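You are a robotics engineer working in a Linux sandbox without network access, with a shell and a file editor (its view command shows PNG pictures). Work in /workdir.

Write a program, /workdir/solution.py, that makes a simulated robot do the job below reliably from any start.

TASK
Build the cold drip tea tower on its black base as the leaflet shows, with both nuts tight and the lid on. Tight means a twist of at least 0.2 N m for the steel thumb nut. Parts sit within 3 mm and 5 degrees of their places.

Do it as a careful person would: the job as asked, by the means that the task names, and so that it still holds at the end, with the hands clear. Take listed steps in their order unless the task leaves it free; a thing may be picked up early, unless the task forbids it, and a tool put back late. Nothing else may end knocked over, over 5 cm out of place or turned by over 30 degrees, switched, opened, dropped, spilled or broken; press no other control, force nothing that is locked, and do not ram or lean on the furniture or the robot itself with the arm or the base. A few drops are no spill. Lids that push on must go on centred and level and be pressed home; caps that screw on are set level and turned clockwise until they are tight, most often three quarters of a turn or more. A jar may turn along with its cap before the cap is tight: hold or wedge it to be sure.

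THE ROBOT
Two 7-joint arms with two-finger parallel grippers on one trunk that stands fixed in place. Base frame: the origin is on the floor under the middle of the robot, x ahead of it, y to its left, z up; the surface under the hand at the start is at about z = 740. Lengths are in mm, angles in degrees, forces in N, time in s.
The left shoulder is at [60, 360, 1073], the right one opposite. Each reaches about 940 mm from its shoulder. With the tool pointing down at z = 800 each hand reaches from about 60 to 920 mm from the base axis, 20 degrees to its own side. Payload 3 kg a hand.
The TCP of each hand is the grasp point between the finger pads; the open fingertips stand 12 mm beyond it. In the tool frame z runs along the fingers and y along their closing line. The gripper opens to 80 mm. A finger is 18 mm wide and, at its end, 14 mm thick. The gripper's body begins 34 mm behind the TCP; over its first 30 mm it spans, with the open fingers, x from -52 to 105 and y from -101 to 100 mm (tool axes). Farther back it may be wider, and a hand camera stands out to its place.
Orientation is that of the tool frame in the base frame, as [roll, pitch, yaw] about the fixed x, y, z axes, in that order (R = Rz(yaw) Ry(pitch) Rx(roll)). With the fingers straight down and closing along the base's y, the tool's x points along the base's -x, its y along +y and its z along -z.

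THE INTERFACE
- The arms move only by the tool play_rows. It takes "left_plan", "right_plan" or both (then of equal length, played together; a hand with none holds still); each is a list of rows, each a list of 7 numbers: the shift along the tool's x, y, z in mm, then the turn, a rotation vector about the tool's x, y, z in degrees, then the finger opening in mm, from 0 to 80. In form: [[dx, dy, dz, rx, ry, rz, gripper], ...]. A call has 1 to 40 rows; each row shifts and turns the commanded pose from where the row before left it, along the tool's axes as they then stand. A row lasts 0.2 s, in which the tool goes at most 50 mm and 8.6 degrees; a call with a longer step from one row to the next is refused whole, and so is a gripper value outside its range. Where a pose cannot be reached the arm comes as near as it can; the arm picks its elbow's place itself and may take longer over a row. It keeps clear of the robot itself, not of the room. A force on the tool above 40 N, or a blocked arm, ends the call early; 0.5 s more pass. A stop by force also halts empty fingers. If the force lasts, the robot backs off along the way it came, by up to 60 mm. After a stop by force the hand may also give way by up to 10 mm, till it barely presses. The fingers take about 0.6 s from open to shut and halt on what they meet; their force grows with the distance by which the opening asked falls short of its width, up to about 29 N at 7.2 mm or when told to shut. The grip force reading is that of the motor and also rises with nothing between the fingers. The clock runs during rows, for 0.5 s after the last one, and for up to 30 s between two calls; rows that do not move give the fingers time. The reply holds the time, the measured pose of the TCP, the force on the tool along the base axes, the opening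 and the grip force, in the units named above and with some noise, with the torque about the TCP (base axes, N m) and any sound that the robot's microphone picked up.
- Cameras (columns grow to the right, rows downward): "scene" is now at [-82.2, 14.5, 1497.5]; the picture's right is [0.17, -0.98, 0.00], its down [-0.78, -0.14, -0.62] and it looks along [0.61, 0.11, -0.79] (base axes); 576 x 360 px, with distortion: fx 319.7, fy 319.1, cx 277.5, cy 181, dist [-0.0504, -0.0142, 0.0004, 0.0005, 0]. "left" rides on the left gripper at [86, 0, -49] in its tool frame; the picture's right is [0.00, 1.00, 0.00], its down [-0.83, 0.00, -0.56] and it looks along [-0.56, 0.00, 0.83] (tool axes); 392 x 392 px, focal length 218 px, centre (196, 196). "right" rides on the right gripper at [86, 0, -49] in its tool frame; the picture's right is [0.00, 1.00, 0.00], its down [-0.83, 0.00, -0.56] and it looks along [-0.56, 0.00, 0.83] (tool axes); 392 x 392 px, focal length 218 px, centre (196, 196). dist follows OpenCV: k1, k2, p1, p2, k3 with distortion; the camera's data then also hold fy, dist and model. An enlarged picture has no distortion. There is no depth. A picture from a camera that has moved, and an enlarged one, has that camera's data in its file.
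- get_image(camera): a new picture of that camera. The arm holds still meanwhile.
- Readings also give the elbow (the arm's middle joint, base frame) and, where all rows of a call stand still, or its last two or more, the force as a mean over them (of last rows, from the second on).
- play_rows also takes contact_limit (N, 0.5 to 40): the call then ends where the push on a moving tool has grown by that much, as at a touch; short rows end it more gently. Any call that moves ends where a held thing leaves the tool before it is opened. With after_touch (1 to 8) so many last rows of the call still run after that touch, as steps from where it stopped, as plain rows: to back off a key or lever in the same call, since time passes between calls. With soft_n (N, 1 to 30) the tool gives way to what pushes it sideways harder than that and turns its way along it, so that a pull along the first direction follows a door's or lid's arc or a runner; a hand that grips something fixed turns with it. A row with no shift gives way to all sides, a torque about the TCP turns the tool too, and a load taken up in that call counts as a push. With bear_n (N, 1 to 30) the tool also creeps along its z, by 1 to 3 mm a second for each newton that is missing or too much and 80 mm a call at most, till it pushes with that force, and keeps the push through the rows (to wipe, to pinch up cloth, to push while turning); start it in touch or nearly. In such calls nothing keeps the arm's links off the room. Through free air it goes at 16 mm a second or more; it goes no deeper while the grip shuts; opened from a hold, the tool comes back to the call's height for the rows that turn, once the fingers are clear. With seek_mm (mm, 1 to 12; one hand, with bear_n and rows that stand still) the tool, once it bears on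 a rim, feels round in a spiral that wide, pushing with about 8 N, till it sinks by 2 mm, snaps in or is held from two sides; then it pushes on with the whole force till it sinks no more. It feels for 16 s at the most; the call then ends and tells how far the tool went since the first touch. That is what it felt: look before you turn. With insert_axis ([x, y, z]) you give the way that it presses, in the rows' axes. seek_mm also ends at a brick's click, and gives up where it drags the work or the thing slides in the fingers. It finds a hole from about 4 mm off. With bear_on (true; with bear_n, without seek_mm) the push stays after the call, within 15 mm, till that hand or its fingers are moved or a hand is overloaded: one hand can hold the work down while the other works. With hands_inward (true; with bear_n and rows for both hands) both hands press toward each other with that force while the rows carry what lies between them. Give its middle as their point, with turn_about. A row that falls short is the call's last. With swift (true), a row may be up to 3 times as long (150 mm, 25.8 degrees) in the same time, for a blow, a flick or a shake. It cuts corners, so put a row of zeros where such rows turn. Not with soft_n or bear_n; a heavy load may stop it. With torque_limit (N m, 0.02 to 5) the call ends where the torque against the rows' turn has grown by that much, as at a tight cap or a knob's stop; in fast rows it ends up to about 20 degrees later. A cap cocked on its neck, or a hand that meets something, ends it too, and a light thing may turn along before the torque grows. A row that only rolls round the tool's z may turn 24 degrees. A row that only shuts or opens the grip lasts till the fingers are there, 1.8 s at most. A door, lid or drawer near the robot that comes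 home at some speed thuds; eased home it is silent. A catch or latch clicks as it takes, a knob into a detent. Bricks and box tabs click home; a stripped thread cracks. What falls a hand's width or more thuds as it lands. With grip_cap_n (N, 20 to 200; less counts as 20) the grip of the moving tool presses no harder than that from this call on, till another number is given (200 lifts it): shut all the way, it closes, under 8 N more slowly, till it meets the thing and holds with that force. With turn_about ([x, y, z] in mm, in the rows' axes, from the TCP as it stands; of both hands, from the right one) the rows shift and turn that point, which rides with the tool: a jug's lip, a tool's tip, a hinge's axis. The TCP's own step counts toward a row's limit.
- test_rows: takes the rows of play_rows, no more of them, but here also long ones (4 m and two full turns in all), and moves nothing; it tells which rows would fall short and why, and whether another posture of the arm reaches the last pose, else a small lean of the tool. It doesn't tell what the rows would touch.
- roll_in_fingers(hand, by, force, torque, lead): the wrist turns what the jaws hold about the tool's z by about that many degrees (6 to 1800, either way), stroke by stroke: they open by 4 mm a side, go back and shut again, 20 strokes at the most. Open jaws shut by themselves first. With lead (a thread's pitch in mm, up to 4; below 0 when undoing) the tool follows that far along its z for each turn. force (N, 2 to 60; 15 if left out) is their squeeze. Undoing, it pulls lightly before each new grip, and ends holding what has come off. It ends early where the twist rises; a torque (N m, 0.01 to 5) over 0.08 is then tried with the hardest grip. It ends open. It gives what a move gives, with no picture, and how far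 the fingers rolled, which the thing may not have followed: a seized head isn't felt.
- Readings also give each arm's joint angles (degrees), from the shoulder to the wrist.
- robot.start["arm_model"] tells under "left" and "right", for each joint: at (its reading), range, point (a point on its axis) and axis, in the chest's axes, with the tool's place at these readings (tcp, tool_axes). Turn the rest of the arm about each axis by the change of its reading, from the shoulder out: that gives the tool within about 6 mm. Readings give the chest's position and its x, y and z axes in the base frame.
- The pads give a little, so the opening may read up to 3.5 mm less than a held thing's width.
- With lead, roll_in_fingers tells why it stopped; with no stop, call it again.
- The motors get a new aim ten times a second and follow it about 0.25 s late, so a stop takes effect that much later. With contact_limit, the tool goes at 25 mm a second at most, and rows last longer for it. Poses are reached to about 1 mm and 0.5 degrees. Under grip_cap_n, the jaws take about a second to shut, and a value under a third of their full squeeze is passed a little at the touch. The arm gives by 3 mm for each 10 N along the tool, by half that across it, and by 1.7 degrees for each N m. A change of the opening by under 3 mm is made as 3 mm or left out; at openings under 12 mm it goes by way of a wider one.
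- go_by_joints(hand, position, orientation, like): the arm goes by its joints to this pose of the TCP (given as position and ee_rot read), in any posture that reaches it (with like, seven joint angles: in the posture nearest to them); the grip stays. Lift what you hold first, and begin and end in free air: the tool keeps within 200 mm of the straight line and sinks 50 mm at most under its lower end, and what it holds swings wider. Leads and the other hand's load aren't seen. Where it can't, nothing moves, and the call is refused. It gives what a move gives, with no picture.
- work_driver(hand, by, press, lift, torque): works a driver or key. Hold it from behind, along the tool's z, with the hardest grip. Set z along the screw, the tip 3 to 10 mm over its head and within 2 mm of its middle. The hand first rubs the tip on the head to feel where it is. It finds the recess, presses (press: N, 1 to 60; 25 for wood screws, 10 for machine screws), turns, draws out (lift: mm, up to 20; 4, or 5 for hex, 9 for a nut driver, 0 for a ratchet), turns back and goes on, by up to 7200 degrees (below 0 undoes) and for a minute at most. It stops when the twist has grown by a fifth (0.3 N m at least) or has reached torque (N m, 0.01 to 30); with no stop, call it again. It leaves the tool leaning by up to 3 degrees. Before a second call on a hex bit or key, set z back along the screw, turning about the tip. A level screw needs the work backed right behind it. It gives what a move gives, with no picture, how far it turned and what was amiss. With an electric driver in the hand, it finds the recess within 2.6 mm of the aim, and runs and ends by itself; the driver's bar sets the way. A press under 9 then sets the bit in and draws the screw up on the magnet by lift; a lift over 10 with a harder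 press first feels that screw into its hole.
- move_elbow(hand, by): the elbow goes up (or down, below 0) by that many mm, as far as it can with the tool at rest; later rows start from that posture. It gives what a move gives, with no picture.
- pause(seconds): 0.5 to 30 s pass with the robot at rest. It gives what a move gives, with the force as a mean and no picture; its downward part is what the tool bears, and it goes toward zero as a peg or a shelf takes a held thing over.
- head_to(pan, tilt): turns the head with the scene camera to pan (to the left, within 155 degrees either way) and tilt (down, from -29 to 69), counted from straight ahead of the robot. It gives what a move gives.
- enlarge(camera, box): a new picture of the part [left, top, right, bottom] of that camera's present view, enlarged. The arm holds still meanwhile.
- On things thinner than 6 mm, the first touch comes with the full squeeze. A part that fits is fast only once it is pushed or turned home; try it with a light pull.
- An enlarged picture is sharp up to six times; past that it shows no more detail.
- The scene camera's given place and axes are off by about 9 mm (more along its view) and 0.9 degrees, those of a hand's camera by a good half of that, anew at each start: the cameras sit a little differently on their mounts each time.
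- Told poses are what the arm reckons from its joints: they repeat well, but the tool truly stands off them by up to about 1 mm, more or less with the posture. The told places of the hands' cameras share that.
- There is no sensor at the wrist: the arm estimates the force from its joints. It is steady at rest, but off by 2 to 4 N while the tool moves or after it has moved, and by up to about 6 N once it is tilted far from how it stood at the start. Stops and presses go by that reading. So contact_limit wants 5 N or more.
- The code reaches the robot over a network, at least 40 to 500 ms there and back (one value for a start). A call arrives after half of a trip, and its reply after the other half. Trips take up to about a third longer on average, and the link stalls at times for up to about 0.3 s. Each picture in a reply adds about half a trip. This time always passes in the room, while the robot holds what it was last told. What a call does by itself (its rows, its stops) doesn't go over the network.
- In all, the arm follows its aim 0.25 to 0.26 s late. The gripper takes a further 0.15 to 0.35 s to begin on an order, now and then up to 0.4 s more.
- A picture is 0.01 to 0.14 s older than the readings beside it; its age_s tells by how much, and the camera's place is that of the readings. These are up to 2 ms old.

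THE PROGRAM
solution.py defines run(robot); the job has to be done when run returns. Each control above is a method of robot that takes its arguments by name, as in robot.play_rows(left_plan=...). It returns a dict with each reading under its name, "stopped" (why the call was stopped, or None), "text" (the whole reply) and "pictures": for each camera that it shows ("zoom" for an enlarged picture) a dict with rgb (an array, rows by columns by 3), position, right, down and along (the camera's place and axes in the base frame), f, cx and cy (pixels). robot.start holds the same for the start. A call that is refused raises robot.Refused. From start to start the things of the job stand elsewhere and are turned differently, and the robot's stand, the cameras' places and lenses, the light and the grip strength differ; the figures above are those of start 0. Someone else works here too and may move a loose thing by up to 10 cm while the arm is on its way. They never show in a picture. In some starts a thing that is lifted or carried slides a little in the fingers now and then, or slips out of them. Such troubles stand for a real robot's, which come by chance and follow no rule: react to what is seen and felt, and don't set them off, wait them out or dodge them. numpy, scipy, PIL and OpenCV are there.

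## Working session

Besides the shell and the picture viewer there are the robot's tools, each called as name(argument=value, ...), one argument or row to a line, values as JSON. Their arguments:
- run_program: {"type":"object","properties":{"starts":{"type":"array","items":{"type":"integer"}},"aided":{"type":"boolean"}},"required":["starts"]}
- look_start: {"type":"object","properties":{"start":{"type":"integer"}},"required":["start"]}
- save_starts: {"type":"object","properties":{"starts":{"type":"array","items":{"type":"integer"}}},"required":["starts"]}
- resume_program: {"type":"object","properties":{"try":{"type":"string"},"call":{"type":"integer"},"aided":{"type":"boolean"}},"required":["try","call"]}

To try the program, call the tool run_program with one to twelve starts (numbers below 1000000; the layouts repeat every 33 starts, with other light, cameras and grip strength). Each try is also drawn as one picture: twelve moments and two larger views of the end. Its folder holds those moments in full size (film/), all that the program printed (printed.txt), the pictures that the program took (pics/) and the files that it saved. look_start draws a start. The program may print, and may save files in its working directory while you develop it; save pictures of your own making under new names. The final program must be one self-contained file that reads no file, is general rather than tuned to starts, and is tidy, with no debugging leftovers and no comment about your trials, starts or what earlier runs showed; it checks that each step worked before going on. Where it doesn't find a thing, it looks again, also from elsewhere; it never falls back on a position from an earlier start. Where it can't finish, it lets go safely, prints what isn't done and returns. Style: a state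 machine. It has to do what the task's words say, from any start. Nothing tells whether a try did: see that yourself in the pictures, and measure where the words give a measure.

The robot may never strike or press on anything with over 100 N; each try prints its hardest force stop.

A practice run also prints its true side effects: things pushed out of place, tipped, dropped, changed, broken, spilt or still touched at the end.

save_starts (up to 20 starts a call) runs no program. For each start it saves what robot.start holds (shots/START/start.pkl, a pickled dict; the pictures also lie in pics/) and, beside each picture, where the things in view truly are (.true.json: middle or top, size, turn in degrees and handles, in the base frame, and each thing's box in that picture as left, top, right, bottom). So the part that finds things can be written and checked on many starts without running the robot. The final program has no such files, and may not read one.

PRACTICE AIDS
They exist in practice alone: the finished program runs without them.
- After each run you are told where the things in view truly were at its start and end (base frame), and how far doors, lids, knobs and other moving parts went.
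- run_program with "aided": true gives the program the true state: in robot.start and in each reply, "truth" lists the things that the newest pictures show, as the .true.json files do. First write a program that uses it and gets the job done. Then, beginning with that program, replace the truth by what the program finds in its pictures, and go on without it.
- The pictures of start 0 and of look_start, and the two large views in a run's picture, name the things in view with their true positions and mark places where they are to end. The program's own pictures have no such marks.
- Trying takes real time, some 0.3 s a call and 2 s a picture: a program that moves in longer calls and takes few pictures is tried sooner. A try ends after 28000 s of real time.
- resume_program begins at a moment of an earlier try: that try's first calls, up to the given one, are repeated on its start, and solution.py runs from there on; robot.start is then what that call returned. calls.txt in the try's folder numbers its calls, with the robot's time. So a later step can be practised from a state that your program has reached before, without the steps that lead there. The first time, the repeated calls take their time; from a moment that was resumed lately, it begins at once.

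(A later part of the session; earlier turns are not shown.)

```bash
cd /workdir && cat src/f_planner.py
```

```text
# ---------------------------------------------------------------------------------------------
# Grips, and the choice among them
# ---------------------------------------------------------------------------------------------

# pose is the tool's in the part's frame; seats tells whether the part can go into the tower so.
# Slanted fingers may stay short of that pose, and take a far part with their tips.
# A rough grip is not square to the part, which may turn as the fingers shut.
Grip = namedtuple("Grip", "pose width opening cost seats short rough", defaults=(False, 0.0, False))
# lift is the way from the pose back to where the hand is free.
Pick = namedtuple("Pick", "arm grip pose lift merit")
# tool is the tool's pose for letting go of a part, and pose the part's after that.
Rest = namedtuple("Rest", "tool pose lift useful")
# start is the tool's pose beside a far part, and way how far it then sweeps in the direction push.
Stroke = namedtuple("Stroke", "start push way merit")

HOVER = 100.0
MOST_TILT = 51.0
TIP_GAP = 2.5               # between the fingertips and what a part rests on
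EASY_REACH = 860.0          # from a shoulder, as seen from above
RAKE_GAP = 10.0             # between a raking shelf and the part, before and after a stroke


def far_grips(pose, width, opening):
    return [Grip(pose, width, opening, 8 + short, short=short) for short in (6, 12, 17, 21)
            if short < 11 + width / 5]


def round_grips(height, slanted_height, width, opening):
    """Grips on a standing round part; slanted ones reach farther."""
    grips = [Grip(tool_pose((0, 0, height), 0), width, opening, 0, True)]
    for tilt in (-15, 15, -22, 22, -30, 30, -38, 38, -45, 45):
        grips.append(Grip(tool_pose((0, 0, slanted_height), 0, tilt), width, opening, abs(tilt) / 6))
    grips.append(Grip(tool_pose((0, 0, slanted_height), 0, -22), width, opening, 14, short=6))
    return grips + far_grips(tool_pose((0, 0, slanted_height), 0, -47), width, opening)


def shelf_grips(hole, low):
    """Grips on a shelf.  If it sits low, the hand passes the posts only with a finger in its hole."""
    inner = np.sqrt(hole ** 2 - 9 ** 2)
    grips = [Grip(tool_pose((0, y, 14.5), 0), 29 - inner, 43 - inner, 20 * (not low), True)
             for y in (-(29 + inner) / 2, (29 + inner) / 2)]
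    for x, tilt in itertools.product((0, -30, 30, -60, 60), (0, -18, 18, -33, 33, -44, 44)):
        cost = abs(tilt) / 6 + abs(x) / 15
        grips.append(Grip(tool_pose((x, 0, 15 + 2 * bool(tilt)), 0, tilt), 58, 80, cost, not (low or cost)))
    for tilt in (0, -12, 12, -22, 22, -32, 32, -42, 42):
        inner = np.sqrt(hole ** 2 - (9 + abs(tilt) / 14) ** 2)
        pose = tool_pose(((82 + inner) / 2, -tilt / 12, 16.5), 90, tilt)
        grips.append(Grip(pose, 82 - inner, 80, 8 + abs(tilt) / 3))
    return grips


STANDING_GRIPS = {
    "flask": round_grips(48, 46, 56, 76),
    "dark shelf": shelf_grips(19, low=True),
    "green glass": round_grips(64, 70, 52, 76),
    "sieve": round_grips(57, 53, 14, 40),
    "pale shelf": shelf_grips(16, low=False),
    "first nut": round_grips(16, 17, 25, 48),
    "second nut": round_grips(16, 17, 25, 48),
    "blue glass": round_grips(80, 86, 58, 80),
    "lid": round_grips(28, 29, 18, 44),
}
RAKE_GRIPS = [Grip(tool_pose((68, 0, 17), 0, tilt), 58, 80, 0) for tilt in (-22, -33, -44)]
# For fallen parts: the grip's height on the axis where the fingers lean against it by 45, 90
# and 135 degrees, the width there, and the opening.
FALLEN_GRIPS = {
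    "flask": ((44, 28, 16), 56, 76),
    "green glass": ((64, 50, 28), 52, 74),
    "sieve": ((49, 49, 49), 14, 40),
    "first nut": ((15, 10, 6), 25, 48),
    "second nut": ((15, 10, 6), 25, 48),
    "blue glass": ((82, 55, 29), 58, 80),
    "lid": ((10, 10, 8), 59, 80),
}


def grips_for(name, pose):
    if not posture(pose) or name not in FALLEN_GRIPS:
        return STANDING_GRIPS[name]
    (heights, width, opening), grips = FALLEN_GRIPS[name], []
    for slant, side in itertools.product((0, -15, 15, -30, 30, -38, 38, -45, 45, -50, 50), (-1, 1)):
        tilt = wrapped(side * (lean(pose) + slant))
        tool = tool_pose((0, 0, np.interp(abs(tilt), (45, 90, 135), heights)), 0, tilt)
        grips.append(Grip(tool, width, opening, abs(slant) / 6))
        grips += far_grips(tool, width, opening)[:3] if abs(slant) == 45 else []
    return grips


def rough_grips(name, pose):
    """Grips from any side on a part that lies; they only serve to bring it to a better spot."""
    shape, grips = SHAPES[name], []
    middle = apply(pose, shape.middle)
    for yaw, tilt in itertools.product(range(0, 360, 15), (0, -25, 25, 45)) if posture(pose) == 1 else ():
        tool = inverse(pose) @ tool_pose(middle, yaw, tilt)
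        local = apply(inverse(tool), shape.corners)
        width = np.ptp(local[:, 1])
        if width < 75:
            tool = tool @ frame((0, local[:, 1].min() + width / 2, 0))
            grips += [Grip(tool, width, min(80, width + 14), abs(tilt) / 6 + short, short=short, rough=True)
                      for short in ((0, 12) if tilt == 45 else (0,))]
    return grips


def workable(tools):
    """Which of the tool poses point down enough, with a closing line that is level enough."""
    return (tools[..., 2, 2] < -np.cos(np.radians(MOST_TILT))) & (abs(tools[..., 2, 1]) < 0.45)


def ways_to_rest(shape, grip_pose, opening):
    """For a part held so: pairs of the tool's pose at letting go and the part's, most upright first.

    They are counted from a point of the table.  The part may be let go a little tipped.
    """
    ways = []
    for rest in shape.leans:
        for share, side in itertools.product((0, 0.5, -0.5, 1, -1), (1, -1) if 0 < rest < 180 else (1,)):
            tool = shape.resting(side * rest + share * shape.steady) @ grip_pose
            short = max(0.0, 1.5 - lowest(tool, finger_shape(round(opening)).corners))
            if workable(tool) and short < 4 and lowest(tool, PALM.corners) + short > 3.5:
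                ways.append((shifted(tool, short * UP), shape.resting(side * rest)))
            if not shape.steady:
                break
    return ways


def way_back(pick, load):
    """The way to rest in which a part is let go as it lay before; if it was propped up, it will sink."""
    shape, pose = load.shape, pick.pose @ load.pose
    back = inverse(frame((*apply(pose, shape.middle)[:2], lowest(pose, shape.corners))))
    rest = min(shape.leans, key=lambda angle: abs(angle - lean(pose)))
    return back @ pick.pose, frame(yaw=bearing(pose[:3, 2])) @ shape.resting(rest)


def best_pose(arm, poses, cloud, opening, lift):
    """Of some tool poses that are come at from above, the index of the roomiest, and its merit."""
    ways = np.linspace(0, lift, int(lift / 35) + 2)
    joints, ease = arm.chain.solve(backed(poses[:, None], ways).reshape(-1, 4, 4))
    joints, ease = joints.reshape(len(poses), -1, 7), ease.reshape(len(poses), -1).min(1)

    def merit_of(index, count):
        gap = arm.chain.gaps(joints[index, :count], cloud, opening).min() if ease[index] >= 0 else 0.0
        return 12 * np.log(min(gap, 40) / 3) + 6 * np.log(min(ease[index] + 1, 40)) if gap > 2.5 else -np.inf

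    # The whole way down is checked only for those that are best at its end.
    merits, checked = [merit_of(index, 1) for index in range(len(poses))], set()
    while (best := int(np.argmax(merits))) not in checked:
        merits[best] = merit_of(best, len(ways))
        checked.add(best)
    return best, merits[best]


# The wrist's twist, the hand's height, and the direction in which the camera then sees the base.
BASE_VIEWS = ((0, 1130, 0, 0), (-70, 1070, 0.5, -0.3), (-30, 1070, -0.5, -0.3), (30, 1050, 0, -0.45),
              (90, 1070, 0.5, -0.3), (125, 1070, -0.5, -0.3))


class Planner:
    """Chooses hands, grips and places."""

    def __init__(self, scene, arms):
        self.scene, self.arms = scene, arms
        self.failed = []            # the picks with which the next part could not be taken

    def cloud(self, arm, *left_out):
        """What that arm has to keep clear of while the other is stowed."""
        return np.vstack([cloud_of(self.scene.bodies(*left_out))]
                         + [other.stowed for other in self.arms if other is not arm])

    def cloud_at_seat(self, arm, step):
        return self.cloud(arm, step.part, *[step.support] * bool(step.rim))

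    def lift(self, point):
        """How far the hand has to rise from a part that rests at the point till it is free."""
        return max(HOVER, (self.scene.tower_top() + 30 - point[2]) * self.scene.over_base(point, 125))

    def views_of_base(self, arm):
        """Tool poses that show the base from several sides and distances."""
        middle, cloud, found = self.scene.places["base"][:3, 3] + 105 * UP, self.cloud(arm), []
        outwards = bearing(middle - arm.chain.shoulder)
        for twist, height, aside, down in BASE_VIEWS:
            for share, tilt in itertools.product((1.0, 0.75, 0.5), (0, 10, 20)):
                pose = tool_pose((0, 0, height), outwards + share * twist * arm.chain.sense, tilt)
                camera = pose @ CAMERA_MOUNT
                ray, way = camera[:3, :3] @ [aside * arm.chain.sense, down, 1], middle - camera[:3, 3]
                pose = shifted(pose, way - ray * way[2] / ray[2])
                joints, ease = arm.chain.solve(pose[None])
                if ease[0] > 8 and arm.chain.gaps(joints, cloud, 80)[0] > ROOM:
                    found.append(pose)
                    break
        return found

    def seating(self, arm, step, grip_pose, opening):
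        """The best tool pose that seats the part held so, and its merit."""
        seat = self.scene.seat(step)
        poses = seat @ SHAPES[step.part].spins @ grip_pose
        lift = self.scene.tower_top() + 30 - seat[2, 3]
        index, merit = best_pose(arm, poses, self.cloud_at_seat(arm, step), opening, lift)
        return poses[index], merit

    def seaters(self, step):
        """The pairs of arm and grip that can seat the part, or rake with it, each with its merit."""
        if step.rakes:
            merits = [(arm, grip, self.stroke(arm, step, inverse(grip.pose)).merit)
                      for arm in self.arms for grip in RAKE_GRIPS]
        else:
            merits = [(arm, grip, self.seating(arm, step, grip.pose, grip.width + 6)[1])
                      for arm in self.arms for grip in STANDING_GRIPS[step.part] if grip.seats]
        return [entry for entry in merits if np.isfinite(entry[2])]

    def excess(self, points):
        """How far the points are beyond the easy reach of both hands."""
        reaches = [length((points - arm.chain.shoulder)[..., :2]) for arm in self.arms]
        return np.maximum(0, np.minimum(*reaches) - EASY_REACH)

    def stroke(self, arm, step, held):
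        """The sweep by which the side of a shelf, held so, best pushes the far part towards the robot."""
        part, middle = self.scene.body(step.rakes), self.scene.middle(step.rakes)
        cloud = np.vstack([self.cloud(arm, step.part, step.rakes), self.scene.clutter])
        near, load = cloud[length(cloud[:, :3] - middle) < 250], Body(SHAPES[step.part], held)
        ways, best = np.arange(0, 150, 10), Stroke(None, None, 0, -np.inf)
        for side, turn, overhang in itertools.product((1, -1), range(-14, 78, 7), (28, 14)):
            shelf = frame((*middle[:2], TABLE + 4), bearing(arm.chain.shoulder - middle) + side * turn)
            push = -side * shelf[:3, 1]
            aside = ((middle - corners_of(part)) @ push).max() + 29 + RAKE_GAP
            start = shelf @ frame((82 - overhang, side * aside, 0)) @ inverse(held)
            shifts = np.maximum(0, ways - RAKE_GAP)[:, None] * push
            gains = self.excess(middle) - self.excess(middle + shifts)
            merits = np.where(gains > 8, gains - ways / 6 + overhang / 4, -np.inf)
            if merits.max() <= best.merit:
                continue
            joints, ease = arm.chain.solve(shifted(start, ways[:, None] * push))
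            local = apply(inverse(part.pose), near[:, :3] - shifts[:, None])
            room = (part.shape.distance(local) - near[:, 3]).min(1, initial=60)
            for index, way in enumerate(ways):
                if ease[index] < 1 or room[index] < min(room[0] - 1, 3) or (
                        arm.chain.gaps(joints[index, None], cloud, 58, load)[0] < 3):
                    break
                best = Stroke(start, push, way, merits[index]) if merits[index] > best.merit else best
        return best

    def picks(self, step, pose, choices):
        """The ways to take the part at that pose, best first; a choice is an arm, a grip and a merit."""
        shape, found = SHAPES[step.part], []
        level = lowest(pose, shape.corners)
        lift = self.lift(np.r_[pose[:2, 3], level])
        if step.rim and self.scene.in_seat(step, pose):
            level = self.scene.seat(step, step.rim)[2, 3] - TIP_GAP / 2
            clouds = {arm: self.cloud_at_seat(arm, step) for arm in self.arms}
        else:
            clouds = {arm: self.cloud(arm, step.part) for arm in self.arms}
        for arm, grip, bonus in choices:
            tools = pose @ shape.spins @ grip.pose
            tools = shifted(tools, -grip.short * unit(tools[:, :3, 2] * [1, 1, 0]))
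            deep = np.maximum(0, level + TIP_GAP - lowest(tools, finger_shape(round(grip.opening)).corners))
            tools = backed(tools, deep / way_out(tools)[:, 2].clip(0.1))[workable(tools) & (deep < 10)]
            for failed in (pick.pose for pick in self.failed if pick.arm is arm):
                tools, bonus = tools[abs((tools - failed) * [40, 40, 40, 1]).max((1, 2)) > 15], bonus - 15
            if len(tools):
                index, merit = best_pose(arm, tools, clouds[arm], grip.opening, lift)
                merit += bonus - grip.cost - 20 * abs(tools[index, 2, 1]) - 50 * arm.camera.dazzled
                found += [Pick(arm, grip, tools[index], lift, merit)] if np.isfinite(merit) else []
        return sorted(found, key=lambda pick: -pick.merit)

    def useful_picks(self, step, pose, seaters):
        """The picks that get a standing part into the tower, or a fallen one more upright."""
        if not posture(pose):
            return self.picks(step, pose, seaters)
        choices = []
        for grip in grips_for(step.part, pose):
            ways = ways_to_rest(SHAPES[step.part], grip.pose, grip.opening)
            if ways and posture(ways[0][1]) < posture(pose):
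                choices += [(arm, grip, 0.0) for arm in self.arms]
        return self.picks(step, pose, choices)

    def spots(self, name):
        """Poses on the table with room around them for the part, the best first."""
        shape, cloud = SHAPES[name], cloud_of(self.scene.bodies(name))
        level, found = np.column_stack([cloud[:, :2], np.full(len(cloud), TABLE + 5)]), []
        yaws = np.arange(0, 180, 30) if shape.symmetry == 180 else [0]
        for x, y, yaw in grid(np.arange(280, 820, 35), np.arange(-420, 420, 35), yaws):
            pose = frame((x, y, TABLE), yaw)
            room = length(level - pose[:3, 3]).min() - shape.radius
            if shape.symmetry == 180 and -55 < room < 70:
                room = shape.distance(apply(inverse(pose), level)).min()
            if room > 22 and self.scene.on_table((x, y), 90):
                found.append((apart(pose, self.scene.places["base"])[0] / 10 - min(room, 70), pose))
        return [pose for _, pose in sorted(found, key=lambda entry: entry[0])]

    def relay(self, step, pick, load, seaters):
        """Where to set a held part down, as upright as can be, so that it can go on from there."""
        arm, opening, spots = pick.arm, pick.grip.opening, self.spots(step.part)[:90]
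        cloud, best, most = self.cloud(arm, step.part), None, -np.inf
        ways = ways_to_rest(load.shape, inverse(load.pose), opening)
        for tool, resting in ways if ways and not pick.grip.rough else [way_back(pick, load)]:
            good = tried = 0
            for spot in spots:
                placings, lift = spot @ load.shape.spins, self.lift(spot[:3, 3])
                index, merit = best_pose(arm, placings @ tool, cloud, opening, lift)
                if np.isfinite(merit):
                    onward = self.useful_picks(step, placings[index] @ resting, seaters)
                    good, tried = good + bool(onward), tried + 1
                    merit += onward[0].merit - good if onward else -1000
                    rest = Rest(placings[index] @ tool, placings[index] @ resting, lift, bool(onward))
                    best, most = (rest, merit) if merit > most else (best, most)
                if good == 8 or tried == 24:
                    break
            if good:
                break
        return best

    def detours(self, step, pose, useful):
        """Picks for setting a part down elsewhere, each with the worst posture that is worth it."""
        for pick in useful[:6]:
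            yield pick, posture(pose) - 1
        for grips in (grips_for, rough_grips):
            choices = itertools.product(self.arms, grips(step.part, pose), [0.0])
            for pick in self.picks(step, pose, choices)[:6]:
                yield pick, posture(pose)

    def choose(self, step):
        """How to take the part, if it can be taken, and whether it can go straight to its use."""
        shape, pose, seaters = *self.scene.body(step.part), self.seaters(step)
        if not seaters:
            raise Trouble("neither hand has room to bring the part where it is needed")
        useful = self.useful_picks(step, pose, seaters)
        if useful and not posture(pose):
            return useful[0], True
        for pick, worst in self.detours(step, pose, useful):
            load = Body(shape, inverse(pick.pose) @ shape.aligned(pose, pick.pose))
            rest = self.relay(step, pick, load, seaters)
            if rest and rest.useful and posture(rest.pose) <= worst:
                return pick, False
        return None, False
```

```bash
cd /workdir && cat src/g_task.py
```

```text
# ---------------------------------------------------------------------------------------------
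# The job
# ---------------------------------------------------------------------------------------------

class State(enum.Enum):
    """Each value is the name of the Builder's method for that state."""
    PARK = "park"
    FIND_BASE = "find_base"
    CALIBRATE = "calibrate"
    SURVEY = "survey"
    CHOOSE = "choose"
    APPROACH = "approach"
    GRASP = "grasp"
    LOOK_AROUND = "look_around"
    LIFT = "lift"
    SET_DOWN = "set_down"
    SCOUT = "scout"
    RAKE = "rake"
    CARRY = "carry"
    ALIGN = "align"
    INSERT = "insert"
    DRAW_OUT = "draw_out"
    TIGHTEN = "tighten"
    SETTLE = "settle"
    RELEASE = "release"
    CHECK = "check"
    RECOVER = "recover"
    ABANDON = "abandon"
    FINISH = "finish"
    DONE = "done"


OVER_PARTS, OVER_ALL = TABLE + 100, TABLE + 285
RAKE_HOVER = 160.0
GAP = 7.0                   # between a part and its support, for the last look
SLIDE = 4.0                 # how far the part may slide in the fingers after that look
NUT_TORQUE, NUT_PITCH = 0.35, 1.25
WELL_PLACED, PLACED = 1.8, 3.0
MOST_TROUBLES, MOST_PICKS, MOST_REGRIPS, MOST_STROKES = 9, 24, 2, 8     # for each part
MOST_ENDINGS = 4
# Where a part is aimed, try after try, beside the measured middle of its seat.
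NUDGES = ((0, 0), (0, 0), (0.9, 0), (-0.5, 0.8), (-0.5, -0.8), (-1.7, 0), (0.9, 1.5), (0.9, -1.5))
QUARTERS = [(x, y, x + 220, y + 220) for x in (0, 172) for y in (0, 172)]
# Where a hand looks at the table from: x, y outwards on its own side, z, yaw inwards, tilt.
VIEWPOINTS = ((470, 220, 1230, 0, -15), (680, 150, 1120, 0, -15), (380, 330, 1120, 60, -5),
              (640, 300, 1120, 110, -5), (420, 60, 1130, -50, -10))


class Builder:
    """The state machine: each state is a method that returns the next state."""

    def __init__(self, robot):
        self.robot, self.scene = robot, Scene()
        self.arms = [Arm(robot, "left"), Arm(robot, "right")]
        self.planner = Planner(self.scene, self.arms)
        self.steps = list(STEPS)    # those still to do
        self.errand = None          # the step of a shelf that is borrowed for raking
        self.count = Counter()      # of the troubles and tries with the present part
        self.arm = self.pick = None
        self.direct = False         # whether the pick takes the part straight to its use
        self.match = 1.0            # how well the held part's outline matched at the last look
        self.tight = False          # whether the present part, if a nut, has reached its torque

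    def run(self):
        state = State.PARK
        while state is not State.DONE:
            try:
                state = getattr(self, state.value)()
            except (Trouble, self.robot.Refused, ArithmeticError, np.linalg.LinAlgError) as trouble:
                print(f"{state.value}, {self.step.part if self.steps else 'at the end'}: {trouble}")
                state = self.after_trouble(state)
        left = ", ".join(step.part for step in self.steps)
        print(f"Not done; these are not in the tower: {left}." if left else "The tower is built.")

    def after_trouble(self, state):
        if state in (State.ABANDON, State.FINISH):
            self.count["endings"] += 1
            return State.FINISH if self.count["endings"] < MOST_ENDINGS else State.DONE
        self.count["troubles"] += 1
        if self.count["troubles"] > MOST_TROUBLES:
            return State.ABANDON
        if state in (State.APPROACH, State.GRASP, State.LOOK_AROUND):
            self.planner.failed.append(self.pick)
        return state if state in (State.PARK, State.FIND_BASE, State.CALIBRATE) else State.RECOVER

    @property
    def step(self):
        return self.errand or self.steps[0]

    @property
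    def onward(self):
        """The state in which the held part goes on."""
        if not self.direct:
            return State.SET_DOWN
        return State.RAKE if self.errand else State.CARRY

    @property
    def is_nut(self):
        return kind(self.step.part) == "nut"

    @property
    def is_shelf(self):
        return kind(self.step.part) == "shelf"

    # ----- moving and looking

    def other(self, arm):
        return self.arms[arm is self.arms[0]]

    def floor(self):
        return OVER_PARTS if "leaflet" in self.scene.places else OVER_ALL

    def stow(self, arm):
        if apart(arm.pose, arm.home)[0] > 10:
            other = self.other(arm)
            cloud = np.vstack([cloud_of(self.scene.bodies()), other.chain.cloud(other.joints)])
            arm.travel(arm.home, cloud, self.floor())

    def travel(self, arm, goal):
        self.stow(self.other(arm))
        arm.travel(goal, self.planner.cloud(arm), self.floor())

    def back_off(self, arm):
        """Takes the hand and its load up, as far as the arm can, till they are clear of what is near."""
        near = "base" in self.scene.places and self.scene.over_base(arm.pose[:3, 3], 20)
        way = (self.scene.tower_top() + 23 if near else OVER_PARTS) - lowest(arm.pose, arm.corners())
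        if arm.pose[2, 3] < OVER_ALL + 60:
            arm.glide(backed(arm.aim, max(way, 25.0)), 15.0)

    def measure_load(self, view):
        """Finds out how the part sits in the fingers, and tells whether it is seen there."""
        fit = measure_held(view, self.arm.load)
        self.match = fit.quality
        if fit.quality < 0.6:
            self.arm.refresh()
        if fit.quality > 0.4:
            self.arm.load = Body(self.arm.load.shape, fit.pose)
        return fit.quality > 0.4

    def load_in(self, view):
        """Measures the held part, and returns it where the picture shows it."""
        if not self.measure_load(view):
            raise Trouble("the part is not seen in the fingers")
        return Body(self.arm.load.shape, view.tool @ self.arm.load.pose)

    def locate_base(self, view, held=()):
        if not self.scene.locate("base", [view], held):
            raise Trouble("the base is not where it was")

    def over_seat(self, height):
        """The tool pose that holds the part's foot at this height over its support's."""
        shape, pose = self.arm.held
        return shape.aligned(self.scene.seat(self.step, height), pose) @ inverse(self.arm.load.pose)

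    def height_of(self, z):
        return z - self.scene.places[self.step.support][2, 3]

    def foot_height(self):
        return self.height_of(self.arm.held.pose[2, 3])

    def rest_height(self):
        """The lowest height to which the fingers can take the part's foot."""
        fingertips = self.height_of(lowest(self.arm.pose, finger_shape(0).corners))
        return max(self.step.seat, self.foot_height() - fingertips + self.step.rim + 1.2)

    # ----- getting ready

    def park(self):
        for arm in self.arms:
            arm.rise(max(0.0, OVER_ALL + 40 - arm.pose[2, 3]))
        for arm in self.arms:
            self.stow(arm)
        return State.FIND_BASE

    def find_base(self):
        camera = Camera()
        for pan, tilt in ((0, 50), (20, 45), (-20, 55)):
            self.robot.head_to(pan=pan, tilt=tilt)
            view = View(self.robot.get_image(camera="scene")["pictures"]["scene"], camera)
            for fit in Chart([view], [], cell=4.0).candidates(SHAPES["base"], 1):
                if fit.quality > SEEN:
                    self.scene.places["base"] = fit.pose
                    return State.CALIBRATE
        raise Trouble("the base is not seen")

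    def calibrate(self):
        """Each hand's camera finds its own mount from pictures of the base."""
        for arm in self.arms:
            sightings, base, arm.camera.mount = [], self.scene.places["base"], np.eye(4)
            for pose in self.planner.views_of_base(arm):
                self.travel(arm, pose)
                if not sightings:
                    chart = Chart([arm.look()], [], base[:2, 3] - 280, base[:2, 3] + 280)
                    fits = chart.candidates(SHAPES["base"], 1)
                    base = fits[0].pose if fits and fits[0].quality > SEEN else base
                view = arm.look(arm.frame_around(apply(base, ROUGH_BASE.corners * 1.15)))
                fit, sighting = sight_base(view, base, 25.0)
                if fit.quality > 0.6:
                    sightings.append(sighting)
                    base, miss = calibrate(arm.camera, sightings, base)
                    self.scene.places["base"] = base
            if len(sightings) < 4 or miss > 1.0 + 0.2 * self.count["troubles"]:
                raise Trouble(f"the {arm.side} camera's pictures of the base do not agree")
        return State.SURVEY

    def survey(self):
        """Looks over the table, from one place after another, till every thing is found."""
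        scene, part, views = self.scene, self.step.part, []
        for index, (x, y, z, yaw, tilt) in enumerate(VIEWPOINTS):
            for arm in self.arms[::-1]:
                self.travel(arm, tool_pose((x, y * arm.outwards, z), -yaw * arm.outwards, tilt))
                views += [arm.look(box) for box in QUARTERS]
            views = [view for view in views if not view.camera.dazzled] or views
            # Fallen parts are harder to make out, so they are judged from more sides.
            if index >= scene.disturbed and scene.find_all(self.step, views):
                break
        for name in ("leaflet", part):
            if name not in scene.places:
                scene.mistakes.clear()
                raise Trouble(f"the {name} is not seen")
        return State.CHOOSE

    # ----- taking a part

    def choose(self):
        scene, planner = self.scene, self.planner
        if self.errand and self.errand.rakes not in scene.places:
            self.errand = None
        if self.step.part not in scene.places:
            return State.SURVEY
        self.count["picks"] += 1
        if self.count["picks"] > MOST_PICKS:
            return State.ABANDON
        pick, direct = planner.choose(self.step)
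        if pick:
            self.arm, self.pick, self.direct = pick.arm, pick, direct
            return State.APPROACH
        if planner.excess(scene.middle(self.step.part)) > 10 and self.spare_shelves() and not self.errand:
            return State.SCOUT
        if not planner.failed:      # what was found there may be some other thing
            scene.mistakes.append(scene.middle(self.step.part))
        planner.failed.clear()
        raise Trouble("neither hand can get at the part")

    def approach(self):
        """Comes over the part and looks whether it and its neighbours are as they were."""
        arm, scene = self.arm, self.scene
        planned = dict(scene.places)
        arm.set_fingers(self.pick.grip.opening)
        self.travel(arm, backed(self.pick.pose, self.pick.lift))
        if not self.sight_part(scene.disturbed):
            return State.LOOK_AROUND
        scene.review([arm.look()])
        return State.GRASP if self.follow_part(planned) else State.CHOOSE

    def sight_part(self, may_have_fallen):
        """Measures the part from close by, and tells whether it is there."""
        name, scene = self.step.part, self.scene
        in_doubt = may_have_fallen and not scene.in_seat(self.step, scene.places[name])
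        views = [self.arm.look_at(scene.body(name), room=1.6 if in_doubt else 1.1)]
        if not shown(views, scene.body(name), scene.bodies(name), 0.25):
            return True
        return scene.inspect(name, views) if in_doubt else scene.confirm(name, views)

    def follow_part(self, planned):
        """Moves the pick along with the part, and tells whether things are still much as planned."""
        before, now = planned[self.step.part], self.scene.places[self.step.part]
        turns = self.is_shelf or posture(now) == 1 or posture(now) != posture(before)
        change = now @ inverse(before) if turns else frame((now - before)[:3, 3])
        self.pick = self.pick._replace(pose=change @ self.pick.pose)
        moved = max(apart(pose, self.scene.places[name])[0] for name, pose in planned.items())
        return max(moved, apart(change, np.eye(4))[1]) < 8

    def grasp(self):
        """Goes down to the part, with a look at it half way and one at the end, and shuts the fingers."""
        name, arm, scene = self.step.part, self.arm, self.scene
        arm.go(backed(self.pick.pose, self.pick.lift))
        up = way_out(self.pick.pose)
        for way, pace in ((35.0, 5.0), (0.0, 2.5)):
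            if arm.lower([((arm.pose - self.pick.pose)[:3, 3] @ up - way, pace)], up=up):
                raise Trouble("the hand met something on its way to the part")
            planned = dict(scene.places)
            there = self.sight_part(scene.disturbed and way > 0)
            if not (there and self.follow_part(planned)):
                arm.go(backed(arm.aim, self.pick.lift - way), 25.0)
                return State.CHOOSE if there else State.LOOK_AROUND
            arm.steer(backed(self.pick.pose, way), tolerance=0.7, tries=2)
        # The fingers will centre the part between them, and leave it as it is in the other two ways.
        pose = SHAPES[name].aligned(scene.places[name], self.pick.pose)
        planned, found = inverse(self.pick.pose) @ pose, inverse(arm.pose) @ pose
        load = Body(SHAPES[name], shifted(planned, (found - planned)[:3, 3] * [1, 0, 1]))
        if not arm.take(load, self.pick.grip):
            raise Trouble("the fingers did not shut on the part")
        del scene.places[name]
        scene.mistakes.clear()
        self.count["nudges"] = self.count["setbacks"] = 0
        return State.LIFT

    def look_around(self):
        """The part is not under the hand; it may have been moved."""
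        name, scene = self.step.part, self.scene
        scene.mistakes.append(scene.middle(name))
        del scene.places[name]
        if not scene.find(name, [self.arm.look()], scene.mistakes[-1], scene.disturbed):
            raise Trouble("the part is not where it was")
        return State.CHOOSE

    def lift(self):
        """Lifts the part; one that has been taken again in its seat stays in there."""
        step, arm = self.step, self.arm
        if self.direct and self.scene.in_seat(step, arm.held.pose):
            if self.is_nut:
                return State.TIGHTEN
            arm.rise(2.0)
            self.load_in(arm.look_at(arm.held))
            return State.INSERT
        arm.go(backed(arm.aim, self.pick.lift), 25.0)
        return self.onward

    def set_down(self):
        """Puts the part on a free spot from which it can be taken anew."""
        step, arm, opening = self.step, self.arm, self.pick.grip.opening
        self.measure_load(arm.look_at(arm.held))
        rest = self.planner.relay(step, self.pick, arm.load, self.planner.seaters(step))
        if rest is None:
            raise Trouble("there is no free spot for the part")
        letting_go = rest.tool @ arm.load.pose
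        self.travel(arm, backed(rest.tool, rest.lift))
        view = arm.look()
        doubt = 5 if self.measure_load(view) else 25
        self.scene.review([view], [arm.held])
        if overlap(Body(arm.load.shape, rest.pose), self.scene.bodies()) > -12:
            raise Trouble("the spot for the part is no longer free")
        goal, fingers = letting_go @ inverse(arm.load.pose), finger_shape(round(opening)).corners
        goal = shifted(goal, max(0.0, TABLE + 1.5 - lowest(goal, fingers)) * UP)
        arm.go(backed(goal, rest.lift))
        spare = min(4.0, lowest(goal, fingers) - TABLE - 1.5)
        arm.lower([(rest.lift - 1 - doubt, 5.0), (1 + doubt + spare, 0.8)], up=way_out(goal))
        if arm.pose[2, 3] > goal[2, 3] + doubt:
            raise Trouble("the part met something over the table")
        self.scene.places[step.part] = rest.pose
        arm.let_go(opening)
        arm.go(backed(arm.aim, rest.lift), 25.0)
        return State.CHOOSE

    # ----- raking in a part that is out of reach

    def spare_shelves(self):
        return [step for step in self.steps[1:]
                if kind(step.part) == "shelf" and step.part in self.scene.places]

    def scout(self):
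        """Looks at the far part and at what stands around it, and borrows a shelf to rake it in."""
        name, scene, views = self.step.part, self.scene, []
        spot = scene.middle(name) * [1, 1, 0]
        for arm in self.arms:
            outwards = unit(spot - arm.chain.shoulder * [1, 1, 0])
            self.travel(arm, tool_pose(arm.chain.shoulder + 820 * outwards, bearing(-outwards), -40))
            views.append(arm.look(arm.frame_around(disc(190, TABLE, 185) + spot)))
        if not scene.inspect(name, views):
            scene.mistakes.append(scene.middle(name))
            raise Trouble("the far thing is not the part")
        scene.find_clutter(views, spot)
        for shelf in self.spare_shelves():
            if self.planner.choose(shelf._replace(rakes=name))[0]:
                self.errand = shelf._replace(rakes=name)
                return State.CHOOSE
        raise Trouble("the part is out of reach")

    def sight_far_part(self, tool, push):
        """Holds the shelf high and aside, measures it and the far part, and tells whether that is there."""
        name, arm = self.step.rakes, self.arm
        self.travel(arm, shifted(backed(tool, RAKE_HOVER), -50 * push))
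        view = arm.look()
        if not self.scene.locate(name, [view], [self.load_in(view)]):
            del self.scene.places[name]
            self.scene.disturbed = True
        return name in self.scene.places

    def rake(self):
        """Makes one stroke with the shelf, or has it put down if there is no more to gain."""
        step, arm, scene = self.step, self.arm, self.scene
        self.count["strokes"] += 1
        stroke = self.planner.stroke(arm, step, arm.load.pose)
        if self.count["strokes"] <= MOST_STROKES and stroke.way and self.sight_far_part(*stroke[:2]):
            start, push, way, _ = self.planner.stroke(arm, step, arm.load.pose)
            if way:
                self.travel(arm, backed(start, RAKE_HOVER))
                if arm.lower([(RAKE_HOVER - 15, 5.0), (15, 1.5)]):
                    raise Trouble("the shelf met something beside the part")
                arm.glide(shifted(start, way * push), 3.0, contact_limit=TOUCH)
                moved = max(0.0, (arm.pose - start)[:3, 3] @ push - RAKE_GAP)
                scene.places[step.rakes] = shifted(scene.places[step.rakes], moved * push)
                arm.go(shifted(start, max(0.0, moved - RAKE_GAP) * push), 4.0)
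                arm.rise(RAKE_HOVER)
                if self.sight_far_part(shifted(start, moved * push), push):
                    return State.RAKE
        self.errand, self.direct = step._replace(rakes=None), False
        return State.SET_DOWN

    # ----- putting it into the tower

    def carry(self):
        """Brings the part over the tower and measures both."""
        step, arm, seat = self.step, self.arm, self.scene.seat(self.step)
        seated, merit = self.planner.seating(arm, step, inverse(arm.load.pose), self.pick.grip.width + 6)
        if not np.isfinite(merit) or not workable(seated):
            return State.SET_DOWN
        over = shifted(seated, (self.scene.tower_top() + 25 - seat[2, 3]) * UP)
        if self.is_shelf:
            # It would hide the posts, so it is held aside: away from the hand, or towards the arm.
            side = (seat - seated)[:3, 3] + (arm.chain.shoulder - seat[:3, 3]) / 100
            over = shifted(over, 77 * np.sign(side @ seat[:3, 1]) * seat[:3, 1])
        self.travel(arm, over)
        view = arm.look()
        self.locate_base(view, [self.load_in(view)])
        askew = self.is_shelf and self.match < 0.7
        return State.SET_DOWN if askew and self.count["picks"] < MOST_PICKS / 4 else State.ALIGN

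    def align(self):
        """Holds the part just over its seat, looks at both, and steers the one over the other."""
        step, arm, scene = self.step, self.arm, self.scene
        if self.foot_height() > step.entry + GAP + 3:
            arm.go(self.over_seat(max(step.entry + GAP, self.height_of(scene.tower_top() + 12))), 15.0)
            if arm.lower([(self.foot_height() - step.entry - GAP, 4.0)]):
                raise Trouble("the part met something over its place")
        corners = arm.load.shape.corners
        around = [apply(arm.held.pose, corners * [1.3, 1.3, 0.8]),
                  apply(scene.seat(step, step.entry - 8), corners * [1.3, 1.3, 0])]
        view = arm.look(arm.frame_around(np.vstack(around)))
        held = [self.load_in(view)]
        if not self.is_shelf and not scene.adjust(step.support, [view], held):
            self.locate_base(arm.look(), held)
        goal = shifted(self.over_seat(step.entry + GAP - 3), (*NUDGES[self.count["nudges"]], 0))
        if apart(arm.pose, goal)[0] > 12:
            raise Trouble("the part and its seat are far apart")
        arm.steer(goal, arm.load.pose[:3, 3])
        return State.INSERT

    def insert(self):
        """Lowers the part into its seat, and tells from its height whether it has gone in."""
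        step, arm, height = self.step, self.arm, self.foot_height()
        if self.is_nut:
            arm.lower([(height - step.seat, 0.7)])
            if abs(self.foot_height() - step.entry) < 2.5:
                arm.feel_in()
            if self.foot_height() < step.entry - 2.5:
                return State.TIGHTEN
        else:
            inside, nearly = min(height, step.entry - 3), self.rest_height() + 2
            caught = arm.lower([(height - inside, 0.8), (inside - nearly, max(1.0, (inside - nearly) / 30))])
            home = self.rest_height() + SLIDE
            if caught and self.is_shelf and home < self.foot_height() < step.entry - 2:
                arm.feel_in()
            if self.foot_height() < home:
                return State.SETTLE
        return State.DRAW_OUT

    def draw_out(self):
        """Lifts a part that has caught for another try; it is levelled on the way, as it may have tipped."""
        step, arm = self.step, self.arm
        for _ in range(4):
            self.measure_load(arm.look_at(arm.held))
            if arm.glide(self.over_seat(step.entry + GAP), 4.0, contact_limit=2 * TOUCH):
                break
        self.count["nudges"] = (self.count["nudges"] + 1) % len(NUDGES)
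        if not self.count["nudges"]:
            raise Trouble("the part does not go in")
        return State.ALIGN

    def tighten(self):
        step, arm = self.step, self.arm
        self.scene.places[step.part] = self.scene.seat(step)
        deepest = arm.pose[2, 3] - (self.foot_height() - step.seat) - 2.5
        for _ in range(5):
            self.tight = arm.screw(NUT_TORQUE, NUT_PITCH)
            if arm.stopped or arm.pose[2, 3] < deepest:
                break
        return State.RELEASE

    def settle(self):
        """Uses the seat's play to bring the part nearer to the tower's middle, and presses it home."""
        step, arm, rest = self.step, self.arm, self.rest_height()
        inwards = self.scene.place(step) - self.scene.seat(step)[:3, 3]
        arm.steer(shifted(self.over_seat(rest + 2), inwards / 2), arm.load.pose[:3, 3], tries=3)
        arm.lower([(self.foot_height() - rest + step.press / 2 * (rest <= step.seat), 0.6)], step.press)
        if self.foot_height() > rest + SLIDE:
            raise Trouble("the part does not go home")
        return State.RELEASE

    def release(self):
        step, arm = self.step, self.arm
        self.scene.places[step.part] = self.scene.seat(step)
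        arm.let_go(self.pick.grip.width + (16 if step.rim else 6))
        arm.rise(max(45.0, self.scene.tower_top() + 35 - arm.pose[2, 3]), 15.0)
        if self.is_nut:
            arm.unwind()
        return State.CHECK

    def check(self):
        """Measures the part against the tower; one that sits badly or is not tight is taken again."""
        step, arm, scene = self.step, self.arm, self.scene
        self.locate_base(arm.look_at(*scene.tower()))
        if not scene.find_in_tower(step, [arm.look_at(scene.body(step.part))]):
            raise Trouble("the part is not seen in its place")
        pose = scene.places[step.part]
        allowed = WELL_PLACED if self.count["regrips"] < MOST_REGRIPS else PLACED
        off = (pose[:3, 3] - scene.place(step)) * (UP if self.is_nut else 1)    # a thread centres its nut
        if length(off) > allowed or lean(pose) > 3 or self.is_nut and not self.tight:
            self.count["regrips"] += 1
            return State.CHOOSE
        scene.built.append(step.part)
        del self.steps[0]
        self.count, self.tight, self.planner.failed = Counter(), False, []
        return State.CHOOSE if self.steps else State.FINISH

    # ----- after a trouble, and at the end

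    def recover(self):
        """Backs off; a part that is still held is tried again, any other is looked for anew."""
        step, arm, scene = self.step, self.arm, self.scene
        if arm is None:
            return State.SURVEY
        arm.refresh()
        if not arm.load:
            grip = self.pick.grip
            arm.set_fingers(max(arm.opening, grip.opening if self.is_shelf else grip.width + 6))
        for each in self.arms:
            self.back_off(each)
        if arm.load:
            self.count["setbacks"] += 1
            return self.onward if self.count["setbacks"] == 1 else State.SET_DOWN
        scene.disturbed = True
        scene.places.pop(step.part, None)
        if scene.over_base(arm.pose[:3, 3]) and not self.errand:
            if scene.find_in_tower(step, [arm.look_at(Body(SHAPES[step.part], scene.seat(step)))]):
                return State.CHECK
        return State.SURVEY

    def abandon(self):
        """Gives the job up; a part that is still held is put on the table."""
        if self.arm and self.arm.load:
            self.back_off(self.arm)
            self.set_down()
        return State.FINISH

    def finish(self):
        for arm in self.arms:
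            if arm.load:
                arm.lower([(lowest(arm.pose, arm.corners()) - TABLE + 3, 3.0)])
                arm.let_go(arm.width + 10)
            self.back_off(arm)
        for arm in self.arms:
            self.stow(arm)
        return State.DONE


def run(robot):
    Builder(robot).run()
```

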